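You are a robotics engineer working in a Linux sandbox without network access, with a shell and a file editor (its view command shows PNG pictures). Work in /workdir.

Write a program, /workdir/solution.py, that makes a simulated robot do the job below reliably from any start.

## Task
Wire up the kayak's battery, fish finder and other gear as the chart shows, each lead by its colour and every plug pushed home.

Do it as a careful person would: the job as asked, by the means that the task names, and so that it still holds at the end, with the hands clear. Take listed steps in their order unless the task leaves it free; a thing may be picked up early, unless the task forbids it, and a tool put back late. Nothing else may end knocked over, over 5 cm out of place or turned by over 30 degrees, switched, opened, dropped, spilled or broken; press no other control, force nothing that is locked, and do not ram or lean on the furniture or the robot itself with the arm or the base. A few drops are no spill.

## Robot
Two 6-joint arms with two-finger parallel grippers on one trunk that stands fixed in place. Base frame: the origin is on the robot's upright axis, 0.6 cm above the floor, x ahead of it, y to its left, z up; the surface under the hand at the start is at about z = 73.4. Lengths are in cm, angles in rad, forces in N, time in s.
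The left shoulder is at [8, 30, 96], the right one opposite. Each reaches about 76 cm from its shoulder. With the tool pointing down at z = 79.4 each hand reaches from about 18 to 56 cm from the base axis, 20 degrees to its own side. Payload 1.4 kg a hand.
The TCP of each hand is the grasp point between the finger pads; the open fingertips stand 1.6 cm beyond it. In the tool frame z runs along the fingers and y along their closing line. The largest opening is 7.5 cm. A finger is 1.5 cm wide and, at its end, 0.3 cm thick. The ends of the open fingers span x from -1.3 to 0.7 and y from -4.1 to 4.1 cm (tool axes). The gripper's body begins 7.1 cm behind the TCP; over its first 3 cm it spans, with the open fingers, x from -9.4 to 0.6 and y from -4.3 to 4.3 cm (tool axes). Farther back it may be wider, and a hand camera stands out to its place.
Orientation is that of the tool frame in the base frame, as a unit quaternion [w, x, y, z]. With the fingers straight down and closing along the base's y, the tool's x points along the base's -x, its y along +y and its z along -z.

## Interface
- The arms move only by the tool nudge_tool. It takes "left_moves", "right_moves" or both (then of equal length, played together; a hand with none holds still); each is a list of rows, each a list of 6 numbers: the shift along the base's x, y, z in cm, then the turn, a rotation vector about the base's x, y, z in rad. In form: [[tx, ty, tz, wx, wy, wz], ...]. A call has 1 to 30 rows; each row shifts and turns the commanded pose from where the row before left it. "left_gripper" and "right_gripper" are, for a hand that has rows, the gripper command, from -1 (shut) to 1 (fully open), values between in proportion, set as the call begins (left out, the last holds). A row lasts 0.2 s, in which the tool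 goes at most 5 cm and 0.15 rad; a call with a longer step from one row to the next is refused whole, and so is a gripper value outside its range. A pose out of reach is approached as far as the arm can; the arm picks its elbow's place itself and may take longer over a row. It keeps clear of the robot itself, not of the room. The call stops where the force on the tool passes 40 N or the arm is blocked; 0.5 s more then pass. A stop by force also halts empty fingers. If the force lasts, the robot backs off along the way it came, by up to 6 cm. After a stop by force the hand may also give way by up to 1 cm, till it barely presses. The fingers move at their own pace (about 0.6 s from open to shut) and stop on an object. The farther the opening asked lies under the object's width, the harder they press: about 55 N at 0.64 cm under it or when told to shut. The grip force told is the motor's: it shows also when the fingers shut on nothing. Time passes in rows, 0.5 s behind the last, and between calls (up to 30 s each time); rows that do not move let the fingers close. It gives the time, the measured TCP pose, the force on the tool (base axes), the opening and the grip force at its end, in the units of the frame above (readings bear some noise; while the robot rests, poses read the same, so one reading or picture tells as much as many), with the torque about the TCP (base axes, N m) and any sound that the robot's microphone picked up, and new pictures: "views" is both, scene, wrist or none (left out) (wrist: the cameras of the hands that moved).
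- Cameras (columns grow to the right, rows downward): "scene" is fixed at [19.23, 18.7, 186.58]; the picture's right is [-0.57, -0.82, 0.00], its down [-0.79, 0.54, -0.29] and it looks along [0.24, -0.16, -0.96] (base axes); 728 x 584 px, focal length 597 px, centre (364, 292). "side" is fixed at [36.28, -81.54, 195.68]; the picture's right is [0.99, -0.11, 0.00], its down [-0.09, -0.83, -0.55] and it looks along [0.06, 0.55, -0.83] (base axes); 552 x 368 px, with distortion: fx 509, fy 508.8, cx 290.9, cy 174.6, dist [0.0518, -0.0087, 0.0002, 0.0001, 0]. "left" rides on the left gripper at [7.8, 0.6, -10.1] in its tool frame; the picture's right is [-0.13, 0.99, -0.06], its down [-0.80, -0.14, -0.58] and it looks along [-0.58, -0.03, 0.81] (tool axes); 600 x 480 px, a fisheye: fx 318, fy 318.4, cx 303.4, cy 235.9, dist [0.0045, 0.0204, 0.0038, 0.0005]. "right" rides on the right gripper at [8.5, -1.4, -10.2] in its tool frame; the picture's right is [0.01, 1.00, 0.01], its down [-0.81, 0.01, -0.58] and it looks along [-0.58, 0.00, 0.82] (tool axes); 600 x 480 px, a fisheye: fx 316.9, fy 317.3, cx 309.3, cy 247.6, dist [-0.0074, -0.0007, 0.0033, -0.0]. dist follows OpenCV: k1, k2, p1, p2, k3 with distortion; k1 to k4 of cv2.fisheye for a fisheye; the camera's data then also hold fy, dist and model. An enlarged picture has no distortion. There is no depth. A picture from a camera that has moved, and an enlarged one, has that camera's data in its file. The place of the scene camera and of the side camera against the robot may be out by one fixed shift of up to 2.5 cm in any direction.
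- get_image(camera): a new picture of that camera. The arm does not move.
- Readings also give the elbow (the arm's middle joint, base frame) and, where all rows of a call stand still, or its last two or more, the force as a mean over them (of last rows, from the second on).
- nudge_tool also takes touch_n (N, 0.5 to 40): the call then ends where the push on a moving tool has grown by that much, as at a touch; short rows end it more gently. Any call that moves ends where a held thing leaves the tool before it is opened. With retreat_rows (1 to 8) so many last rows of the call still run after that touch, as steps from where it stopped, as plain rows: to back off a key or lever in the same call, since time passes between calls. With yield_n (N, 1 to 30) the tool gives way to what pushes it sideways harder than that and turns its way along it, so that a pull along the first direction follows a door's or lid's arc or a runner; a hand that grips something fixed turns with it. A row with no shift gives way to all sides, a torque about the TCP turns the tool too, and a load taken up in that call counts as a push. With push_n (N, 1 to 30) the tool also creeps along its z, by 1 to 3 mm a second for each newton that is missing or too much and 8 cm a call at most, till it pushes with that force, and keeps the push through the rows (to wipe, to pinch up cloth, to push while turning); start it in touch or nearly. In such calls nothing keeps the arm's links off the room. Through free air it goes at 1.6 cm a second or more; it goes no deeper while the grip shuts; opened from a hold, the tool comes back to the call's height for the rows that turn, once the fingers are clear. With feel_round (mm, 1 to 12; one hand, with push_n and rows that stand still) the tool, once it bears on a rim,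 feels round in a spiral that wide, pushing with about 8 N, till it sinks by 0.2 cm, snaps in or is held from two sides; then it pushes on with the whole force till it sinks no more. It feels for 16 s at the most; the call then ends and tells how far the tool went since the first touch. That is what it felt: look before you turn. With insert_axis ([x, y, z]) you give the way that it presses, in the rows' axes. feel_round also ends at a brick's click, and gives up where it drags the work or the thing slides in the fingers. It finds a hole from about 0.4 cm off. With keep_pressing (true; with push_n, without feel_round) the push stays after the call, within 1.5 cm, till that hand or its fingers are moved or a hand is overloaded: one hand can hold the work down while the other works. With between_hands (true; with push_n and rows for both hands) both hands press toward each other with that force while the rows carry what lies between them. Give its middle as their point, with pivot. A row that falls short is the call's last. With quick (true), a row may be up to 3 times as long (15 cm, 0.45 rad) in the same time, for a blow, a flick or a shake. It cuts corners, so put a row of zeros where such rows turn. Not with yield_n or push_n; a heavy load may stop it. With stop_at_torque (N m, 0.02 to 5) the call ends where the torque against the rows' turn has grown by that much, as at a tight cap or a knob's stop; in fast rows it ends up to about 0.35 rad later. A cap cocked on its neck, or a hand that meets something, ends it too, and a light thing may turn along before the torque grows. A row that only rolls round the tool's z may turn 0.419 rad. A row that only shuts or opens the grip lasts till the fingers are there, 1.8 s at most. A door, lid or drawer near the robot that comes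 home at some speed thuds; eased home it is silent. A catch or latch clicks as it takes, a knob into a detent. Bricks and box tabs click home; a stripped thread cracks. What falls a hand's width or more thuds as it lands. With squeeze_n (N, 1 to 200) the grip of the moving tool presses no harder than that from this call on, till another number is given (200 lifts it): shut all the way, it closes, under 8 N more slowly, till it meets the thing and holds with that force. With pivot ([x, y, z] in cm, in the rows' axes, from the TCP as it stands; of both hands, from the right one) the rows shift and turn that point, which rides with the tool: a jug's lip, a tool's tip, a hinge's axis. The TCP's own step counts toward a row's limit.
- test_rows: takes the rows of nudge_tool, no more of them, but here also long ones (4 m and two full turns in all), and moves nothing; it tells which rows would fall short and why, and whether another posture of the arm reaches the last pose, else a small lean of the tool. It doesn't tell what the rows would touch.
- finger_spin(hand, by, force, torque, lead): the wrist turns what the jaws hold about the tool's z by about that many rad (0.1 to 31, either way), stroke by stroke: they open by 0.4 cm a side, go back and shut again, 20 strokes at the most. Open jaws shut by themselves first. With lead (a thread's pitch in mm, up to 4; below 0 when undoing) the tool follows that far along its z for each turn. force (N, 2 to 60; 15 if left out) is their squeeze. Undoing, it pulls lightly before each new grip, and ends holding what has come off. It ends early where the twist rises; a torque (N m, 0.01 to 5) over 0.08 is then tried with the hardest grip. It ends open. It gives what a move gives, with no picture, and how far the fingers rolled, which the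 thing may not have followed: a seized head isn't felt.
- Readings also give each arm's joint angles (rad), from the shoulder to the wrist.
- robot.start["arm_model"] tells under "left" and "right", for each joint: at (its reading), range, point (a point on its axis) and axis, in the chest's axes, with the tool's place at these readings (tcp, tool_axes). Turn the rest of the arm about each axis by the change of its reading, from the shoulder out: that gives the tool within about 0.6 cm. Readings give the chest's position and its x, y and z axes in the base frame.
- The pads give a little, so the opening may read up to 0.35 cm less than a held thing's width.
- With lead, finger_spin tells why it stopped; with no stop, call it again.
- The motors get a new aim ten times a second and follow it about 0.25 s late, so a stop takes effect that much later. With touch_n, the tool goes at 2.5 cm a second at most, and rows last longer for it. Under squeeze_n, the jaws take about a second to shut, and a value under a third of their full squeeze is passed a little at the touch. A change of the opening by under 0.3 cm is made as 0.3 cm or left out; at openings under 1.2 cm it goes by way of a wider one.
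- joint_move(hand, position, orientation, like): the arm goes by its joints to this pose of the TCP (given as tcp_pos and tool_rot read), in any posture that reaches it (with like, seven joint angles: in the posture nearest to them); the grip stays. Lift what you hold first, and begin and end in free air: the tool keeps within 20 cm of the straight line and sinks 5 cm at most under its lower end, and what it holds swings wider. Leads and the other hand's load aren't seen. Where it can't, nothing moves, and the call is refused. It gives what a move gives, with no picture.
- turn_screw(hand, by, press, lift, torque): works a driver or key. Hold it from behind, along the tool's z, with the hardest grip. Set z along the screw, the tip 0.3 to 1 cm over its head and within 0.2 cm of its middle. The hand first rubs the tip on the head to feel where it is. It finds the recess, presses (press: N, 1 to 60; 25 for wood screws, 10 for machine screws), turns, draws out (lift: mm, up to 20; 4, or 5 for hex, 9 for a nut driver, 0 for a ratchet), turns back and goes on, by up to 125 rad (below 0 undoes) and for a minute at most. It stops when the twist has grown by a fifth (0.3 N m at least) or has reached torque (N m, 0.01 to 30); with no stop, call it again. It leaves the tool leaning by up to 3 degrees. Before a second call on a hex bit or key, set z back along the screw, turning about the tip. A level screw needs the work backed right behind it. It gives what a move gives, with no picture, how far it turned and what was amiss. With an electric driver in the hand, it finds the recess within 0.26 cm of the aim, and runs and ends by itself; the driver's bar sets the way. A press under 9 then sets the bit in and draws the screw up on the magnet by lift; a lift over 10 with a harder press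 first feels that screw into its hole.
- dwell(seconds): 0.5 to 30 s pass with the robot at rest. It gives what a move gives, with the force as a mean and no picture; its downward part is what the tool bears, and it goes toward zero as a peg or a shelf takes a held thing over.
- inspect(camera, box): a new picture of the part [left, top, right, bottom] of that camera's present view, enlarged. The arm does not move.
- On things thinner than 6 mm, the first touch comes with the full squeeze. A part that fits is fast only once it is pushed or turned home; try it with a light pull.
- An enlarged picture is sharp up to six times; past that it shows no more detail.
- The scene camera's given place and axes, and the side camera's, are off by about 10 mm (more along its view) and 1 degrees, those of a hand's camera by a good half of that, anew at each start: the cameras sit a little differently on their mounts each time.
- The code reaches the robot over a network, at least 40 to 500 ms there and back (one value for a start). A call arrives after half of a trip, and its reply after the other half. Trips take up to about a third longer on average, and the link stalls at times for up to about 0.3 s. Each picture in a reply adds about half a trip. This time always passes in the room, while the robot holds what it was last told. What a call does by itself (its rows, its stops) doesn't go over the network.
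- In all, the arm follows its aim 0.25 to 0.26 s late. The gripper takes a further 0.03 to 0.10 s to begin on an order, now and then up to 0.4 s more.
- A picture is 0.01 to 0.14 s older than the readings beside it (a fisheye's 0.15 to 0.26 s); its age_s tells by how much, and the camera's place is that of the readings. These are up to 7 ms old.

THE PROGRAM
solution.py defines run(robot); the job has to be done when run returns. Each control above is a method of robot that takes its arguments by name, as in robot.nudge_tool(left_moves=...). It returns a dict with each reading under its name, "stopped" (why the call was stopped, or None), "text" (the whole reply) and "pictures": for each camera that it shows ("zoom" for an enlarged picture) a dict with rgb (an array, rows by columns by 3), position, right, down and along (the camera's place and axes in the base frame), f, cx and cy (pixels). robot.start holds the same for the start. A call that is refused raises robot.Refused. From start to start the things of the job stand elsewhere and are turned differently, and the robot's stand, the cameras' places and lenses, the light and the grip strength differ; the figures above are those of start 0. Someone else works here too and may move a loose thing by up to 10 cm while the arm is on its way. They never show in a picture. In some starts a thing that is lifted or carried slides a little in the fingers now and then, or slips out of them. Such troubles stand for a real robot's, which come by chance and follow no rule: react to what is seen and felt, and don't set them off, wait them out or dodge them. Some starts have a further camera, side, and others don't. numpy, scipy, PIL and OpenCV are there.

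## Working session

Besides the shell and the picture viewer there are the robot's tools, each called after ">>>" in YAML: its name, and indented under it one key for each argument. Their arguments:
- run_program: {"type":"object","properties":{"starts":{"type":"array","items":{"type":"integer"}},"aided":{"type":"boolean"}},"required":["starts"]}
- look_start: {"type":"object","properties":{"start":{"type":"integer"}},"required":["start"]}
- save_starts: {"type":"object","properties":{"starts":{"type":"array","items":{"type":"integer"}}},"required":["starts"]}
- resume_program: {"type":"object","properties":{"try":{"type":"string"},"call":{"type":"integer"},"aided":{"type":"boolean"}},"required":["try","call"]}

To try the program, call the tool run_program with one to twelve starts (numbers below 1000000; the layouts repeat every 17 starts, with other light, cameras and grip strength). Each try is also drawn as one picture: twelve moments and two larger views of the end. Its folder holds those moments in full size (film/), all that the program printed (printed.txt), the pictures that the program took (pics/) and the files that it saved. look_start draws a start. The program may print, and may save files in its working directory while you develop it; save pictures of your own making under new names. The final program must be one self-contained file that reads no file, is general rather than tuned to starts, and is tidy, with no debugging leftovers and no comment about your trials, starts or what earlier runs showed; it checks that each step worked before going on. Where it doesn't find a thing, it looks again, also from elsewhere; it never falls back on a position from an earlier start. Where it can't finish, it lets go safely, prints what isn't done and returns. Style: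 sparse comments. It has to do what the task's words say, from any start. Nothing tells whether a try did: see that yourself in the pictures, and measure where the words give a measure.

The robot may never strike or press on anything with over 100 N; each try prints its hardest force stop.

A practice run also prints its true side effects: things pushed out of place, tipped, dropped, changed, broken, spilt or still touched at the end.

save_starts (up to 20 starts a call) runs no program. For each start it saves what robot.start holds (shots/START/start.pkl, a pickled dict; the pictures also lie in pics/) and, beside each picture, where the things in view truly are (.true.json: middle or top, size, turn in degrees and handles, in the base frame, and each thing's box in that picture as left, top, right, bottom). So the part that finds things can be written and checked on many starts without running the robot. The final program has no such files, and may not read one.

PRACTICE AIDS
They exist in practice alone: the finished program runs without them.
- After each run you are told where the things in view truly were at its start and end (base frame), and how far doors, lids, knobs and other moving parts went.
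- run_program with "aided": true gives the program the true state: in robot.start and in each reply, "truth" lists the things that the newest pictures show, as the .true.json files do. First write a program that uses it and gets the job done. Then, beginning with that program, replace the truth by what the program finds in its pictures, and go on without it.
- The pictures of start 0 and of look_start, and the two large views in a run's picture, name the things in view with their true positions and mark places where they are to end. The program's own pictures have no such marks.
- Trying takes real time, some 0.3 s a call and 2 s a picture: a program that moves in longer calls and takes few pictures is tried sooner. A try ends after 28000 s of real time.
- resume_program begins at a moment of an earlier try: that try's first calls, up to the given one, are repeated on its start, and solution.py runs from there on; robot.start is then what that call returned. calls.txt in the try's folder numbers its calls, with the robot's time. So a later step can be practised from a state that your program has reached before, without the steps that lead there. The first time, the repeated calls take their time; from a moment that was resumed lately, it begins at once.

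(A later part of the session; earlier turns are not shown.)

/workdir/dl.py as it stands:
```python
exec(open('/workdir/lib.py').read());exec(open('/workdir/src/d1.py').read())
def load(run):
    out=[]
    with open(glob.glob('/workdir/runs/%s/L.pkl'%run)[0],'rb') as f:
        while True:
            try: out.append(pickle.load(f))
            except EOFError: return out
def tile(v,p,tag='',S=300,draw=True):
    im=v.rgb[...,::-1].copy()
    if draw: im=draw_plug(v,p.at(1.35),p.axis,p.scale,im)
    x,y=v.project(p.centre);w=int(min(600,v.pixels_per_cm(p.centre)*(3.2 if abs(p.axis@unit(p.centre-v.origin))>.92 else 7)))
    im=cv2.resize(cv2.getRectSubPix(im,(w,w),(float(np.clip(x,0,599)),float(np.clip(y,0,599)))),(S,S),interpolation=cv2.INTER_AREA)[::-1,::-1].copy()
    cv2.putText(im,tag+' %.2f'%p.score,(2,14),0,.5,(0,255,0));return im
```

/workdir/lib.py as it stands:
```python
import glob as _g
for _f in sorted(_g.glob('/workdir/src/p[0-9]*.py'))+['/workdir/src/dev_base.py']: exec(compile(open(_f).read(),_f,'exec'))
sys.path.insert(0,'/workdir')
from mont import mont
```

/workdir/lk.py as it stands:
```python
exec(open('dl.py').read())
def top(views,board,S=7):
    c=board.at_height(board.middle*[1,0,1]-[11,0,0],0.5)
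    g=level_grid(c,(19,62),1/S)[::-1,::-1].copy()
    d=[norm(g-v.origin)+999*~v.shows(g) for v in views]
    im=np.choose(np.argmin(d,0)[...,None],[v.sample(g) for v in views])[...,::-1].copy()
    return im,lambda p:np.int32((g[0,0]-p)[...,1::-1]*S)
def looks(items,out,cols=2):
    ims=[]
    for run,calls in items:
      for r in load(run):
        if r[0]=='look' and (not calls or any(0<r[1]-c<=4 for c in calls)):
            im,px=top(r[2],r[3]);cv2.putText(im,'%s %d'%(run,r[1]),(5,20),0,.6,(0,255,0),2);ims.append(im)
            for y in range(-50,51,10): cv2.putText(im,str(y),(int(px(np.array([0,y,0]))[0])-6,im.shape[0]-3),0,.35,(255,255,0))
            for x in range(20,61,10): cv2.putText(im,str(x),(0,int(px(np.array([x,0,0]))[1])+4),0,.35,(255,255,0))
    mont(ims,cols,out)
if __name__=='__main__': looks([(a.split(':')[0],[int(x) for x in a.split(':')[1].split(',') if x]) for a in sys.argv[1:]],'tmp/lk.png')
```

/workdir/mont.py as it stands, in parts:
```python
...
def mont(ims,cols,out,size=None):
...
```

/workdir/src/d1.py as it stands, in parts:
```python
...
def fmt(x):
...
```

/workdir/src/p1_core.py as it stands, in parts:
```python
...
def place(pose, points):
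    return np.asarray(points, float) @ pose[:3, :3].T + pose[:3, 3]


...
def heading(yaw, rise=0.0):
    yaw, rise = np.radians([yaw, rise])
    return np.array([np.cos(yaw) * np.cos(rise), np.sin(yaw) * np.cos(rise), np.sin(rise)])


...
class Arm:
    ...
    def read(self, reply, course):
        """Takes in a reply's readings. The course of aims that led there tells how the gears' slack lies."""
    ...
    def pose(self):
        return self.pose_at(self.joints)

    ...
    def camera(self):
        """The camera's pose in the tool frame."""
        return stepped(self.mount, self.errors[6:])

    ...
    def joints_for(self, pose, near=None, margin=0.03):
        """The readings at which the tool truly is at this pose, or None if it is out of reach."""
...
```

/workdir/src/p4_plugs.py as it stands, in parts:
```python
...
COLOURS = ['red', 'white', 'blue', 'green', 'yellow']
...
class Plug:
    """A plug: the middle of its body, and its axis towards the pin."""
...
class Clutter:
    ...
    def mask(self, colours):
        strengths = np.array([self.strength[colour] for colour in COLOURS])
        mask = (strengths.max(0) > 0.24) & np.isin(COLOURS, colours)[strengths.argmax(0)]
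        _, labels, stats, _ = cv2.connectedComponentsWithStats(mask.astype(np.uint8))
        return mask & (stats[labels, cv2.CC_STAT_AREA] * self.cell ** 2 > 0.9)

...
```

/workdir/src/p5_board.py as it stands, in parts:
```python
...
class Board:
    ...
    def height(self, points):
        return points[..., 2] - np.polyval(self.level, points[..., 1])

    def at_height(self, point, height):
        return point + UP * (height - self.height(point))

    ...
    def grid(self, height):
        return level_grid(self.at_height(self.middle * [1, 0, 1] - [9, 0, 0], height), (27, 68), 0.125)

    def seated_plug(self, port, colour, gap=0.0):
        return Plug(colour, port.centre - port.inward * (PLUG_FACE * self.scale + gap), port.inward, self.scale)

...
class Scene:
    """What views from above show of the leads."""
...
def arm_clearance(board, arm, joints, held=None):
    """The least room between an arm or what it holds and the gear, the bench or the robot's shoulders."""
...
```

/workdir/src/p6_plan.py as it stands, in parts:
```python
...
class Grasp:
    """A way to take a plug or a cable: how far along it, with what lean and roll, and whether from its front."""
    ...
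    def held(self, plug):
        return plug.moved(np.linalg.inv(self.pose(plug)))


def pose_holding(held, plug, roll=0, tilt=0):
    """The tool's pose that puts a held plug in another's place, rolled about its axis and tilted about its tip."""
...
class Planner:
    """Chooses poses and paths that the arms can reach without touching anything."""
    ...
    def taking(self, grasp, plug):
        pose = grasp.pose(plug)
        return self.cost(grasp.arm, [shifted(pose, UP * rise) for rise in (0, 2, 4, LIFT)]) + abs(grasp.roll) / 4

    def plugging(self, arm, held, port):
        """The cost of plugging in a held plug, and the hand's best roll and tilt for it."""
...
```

View /workdir/tmp/lk.png

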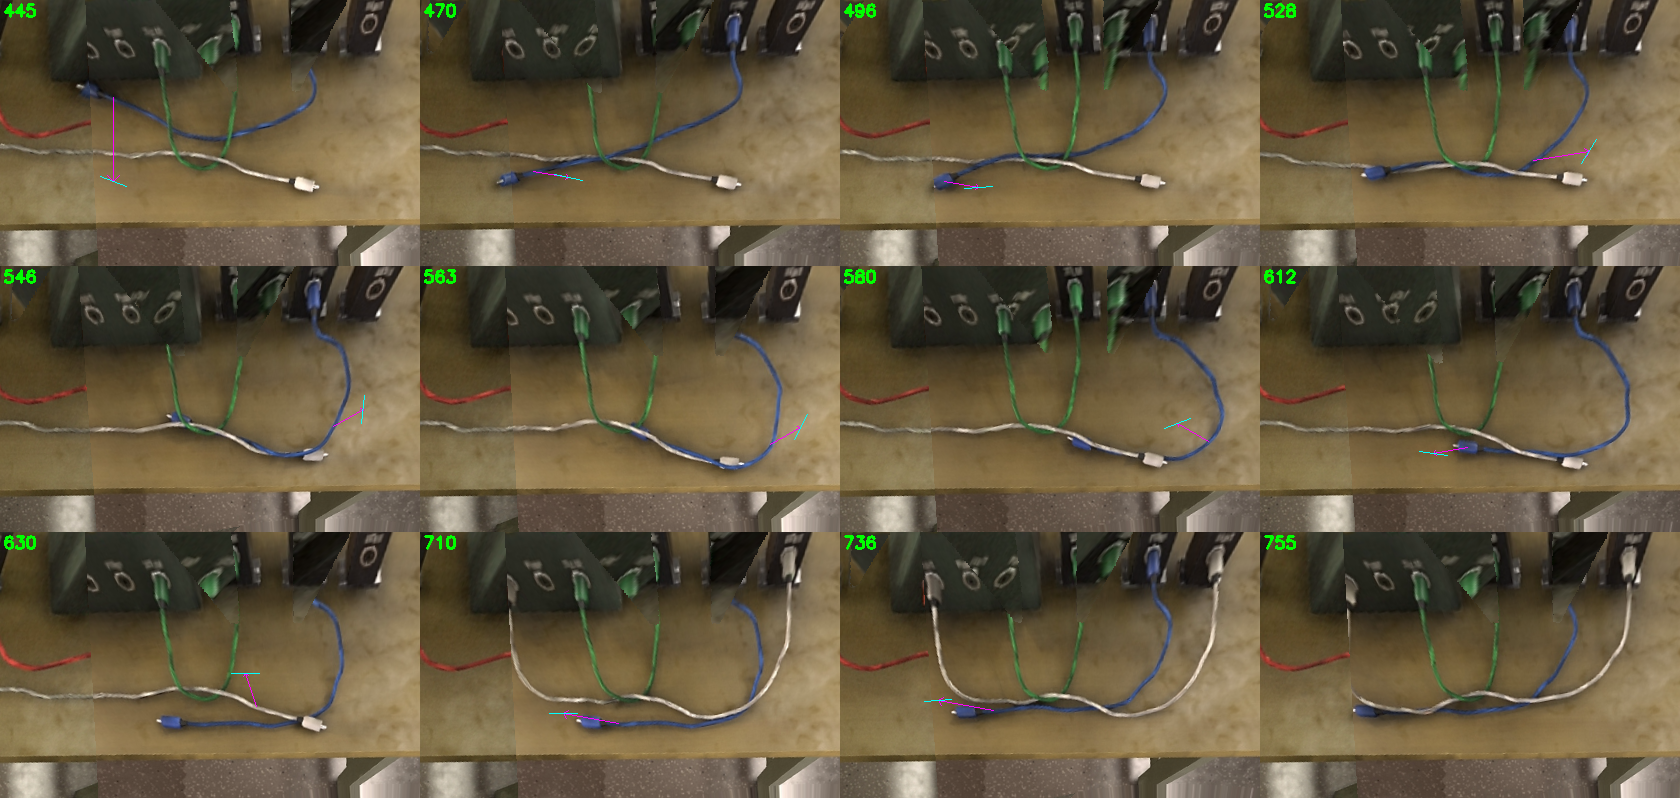

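```bash
cd /workdir && cat > tmp/a.py <<'E'
exec(open('dl.py').read())
for c,p,y in((470,[39,1],105),(710,[37,-11],84),(736,[38,-4],91),(755,[39,-1],84)):
    D=pickle.load(open('runs/022_start58/S%d.pkl'%c,'rb'));b=D['job']['board'];pl=Planner(b,D['arms'])
    plug=Plug('blue',b.at_height(np.array(p+[0.]),.72),heading(y),b.scale);port=b.ports['battery','PUMP']
    for a in D['arms'][1:]:
        for lean in (48,45,42):
            g=Grasp(a,-.6,lean);h=g.held(plug);P=pose_holding(h,b.seated_plug(port,'blue'));q=a.joints_for(P);G=g.pose(plug);q0=a.joints_for(G)
            print(c,a.name,lean,'take %.1f'%pl.taking(g,plug),'cam %.2f'%b.height(place(G,a.camera[:3,3])),q0 is not None and '%.2f'%arm_clearance(b,a,q0),'plug',fmt(pl.plugging(a,h,port)),q is not None and '%.2f'%arm_clearance(b,a,q))
print(b.scale,a.camera[:3,3],b.level,port.centre)
E
python3 tmp/a.py; grep -A2 -E '^\[(470|710|736)\] LOOK' runs/022_start58/printed.txt | grep 'ends (b'
```

```text
470 right 48 take 1.7 cam 2.65 1.15 plug (1.92 0 0) 0.76
470 right 45 take 1.7 cam 3.30 1.81 plug (3.87 0 0) 0.28
470 right 42 take 1.7 cam 3.95 2.45 plug (7.17 0 4) -0.11
710 right 48 take 1.3 cam 2.65 1.15 plug (1.92 0 0) 0.76
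710 right 45 take 1.3 cam 3.30 1.81 plug (3.87 0 0) 0.28
710 right 42 take 1.3 cam 3.95 2.45 plug (7.17 0 4) -0.11
736 right 48 take 1.4 cam 2.65 1.15 plug (1.92 0 0) 0.76
736 right 45 take 1.4 cam 3.30 1.81 plug (3.87 0 0) 0.28
736 right 42 take 1.4 cam 3.95 2.45 plug (7.17 0 4) -0.11
755 right 48 take 1.2 cam 2.65 1.15 plug (1.92 0 0) 0.76
755 right 45 take 1.3 cam 3.30 1.81 plug (3.87 0 0) 0.28
755 right 42 take 1.3 cam 3.95 2.45 plug (7.17 0 4) -0.11
0.9881044704133208 [ 7.02 -0.91 -9.44] [ 0.   72.41] [53.42 -6.28 76.42]
   ends (b[38.7  1.3 73.1] y105 r0 s0.80 n60)
   ends (b[ 37.1 -10.6  73.1] y84 r0 s0.78 n51)
   ends (b[38.5 -4.2 73.1] y91 r1 s0.77 n61)
```

```bash
cd /workdir && cat > mk.py <<'E'
exec(open('lk.py').read().split('if __name__')[0])
BG=dict(red=(0,0,255),white=(255,255,255),blue=(255,120,0),green=(0,255,0),yellow=(0,255,255))
def masks(c):
    im=np.zeros(c.grid.shape,np.uint8)
    for col in COLOURS: im[c.mask([col])]=BG[col]
    return im[::-1,::-1]
if __name__=='__main__':
  ims=[]
  for a in sys.argv[1:]:
    run,c=a.split(':');r=[r for r in load(run) if r[0]=='look' and r[1]>int(c)][0]
    sc=Scene(r[3],r[2]);ims.append(masks(sc.clutter)[100:380,100:-100])
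  mont(ims,2,'tmp/lk.png')
E
python3 mk.py 022_start58:470 022_start58:710 022_start56:313 022_start57:202 021_start34:27 021_start39:242 021_start42:27 021_start36:122 && echo ok
```

```text
ok
```

View /workdir/tmp/lk.png

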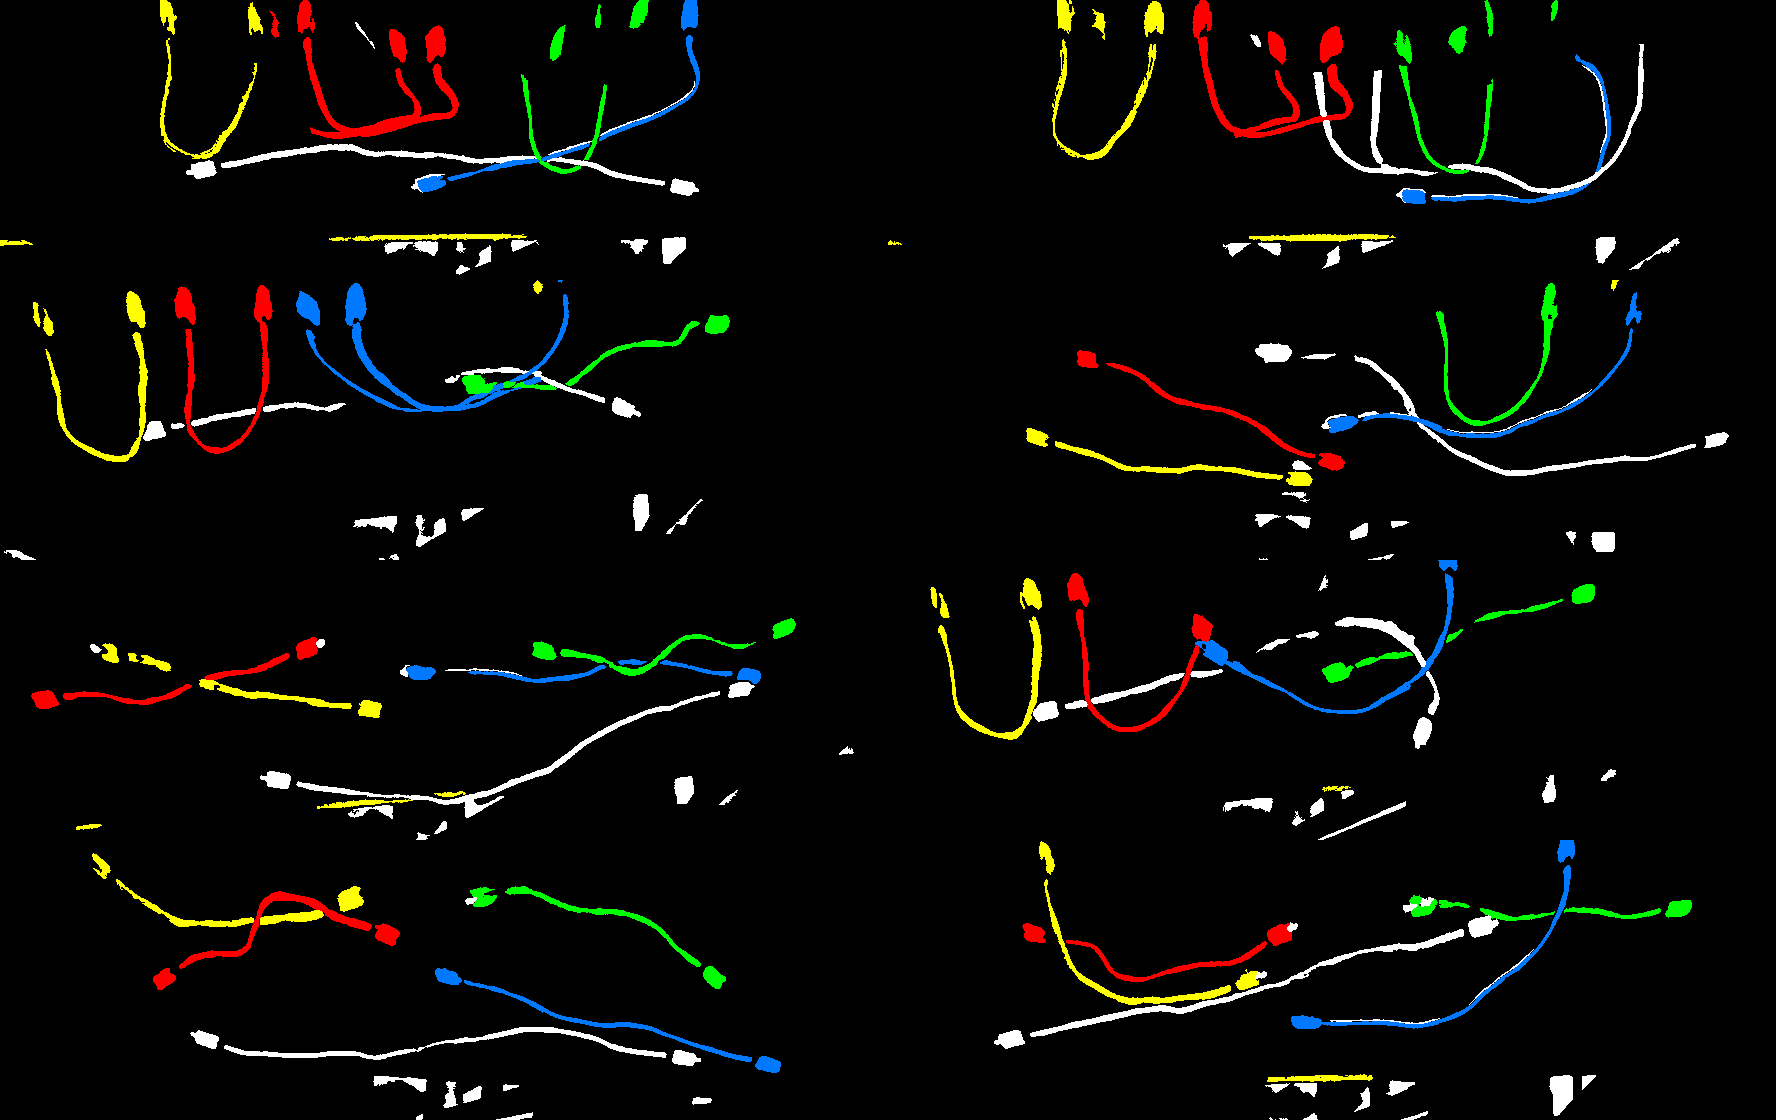

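```bash
cd /workdir && ls && wc -l src/*.py && cat build.sh
```

```text
__pycache__
build.sh
dec.py
dl.py
ed.py
fits.py
lg.py
lg.sh
lib.py
lk.py
mk.py
mont.py
pics
runs
shots
solution.py
sq.py
src
src_021
src_old
start0
tmp
   115 src/d1.py
    44 src/dev_base.py
    27 src/dev_survey.py
    17 src/e1.py
    22 src/e2.py
    23 src/e3.py
    37 src/e4.py
    23 src/e5.py
    22 src/e6.py
     7 src/e7.py
    47 src/e8.py
    37 src/e9.py
    34 src/fit.py
   395 src/p1_core.py
   189 src/p2_rig.py
   105 src/p3_ports.py
   253 src/p4_plugs.py
   251 src/p5_board.py
   221 src/p6_plan.py
   350 src/p7_job.py
    72 src/sfm.py
    46 src/x0.py
  2337 total
#!/bin/sh
cd /workdir; cat src/p[0-9]*.py src/dev_base.py $(for x in "$@"; do echo src/$x.py; done) > solution.py; python3 -m py_compile solution.py
```

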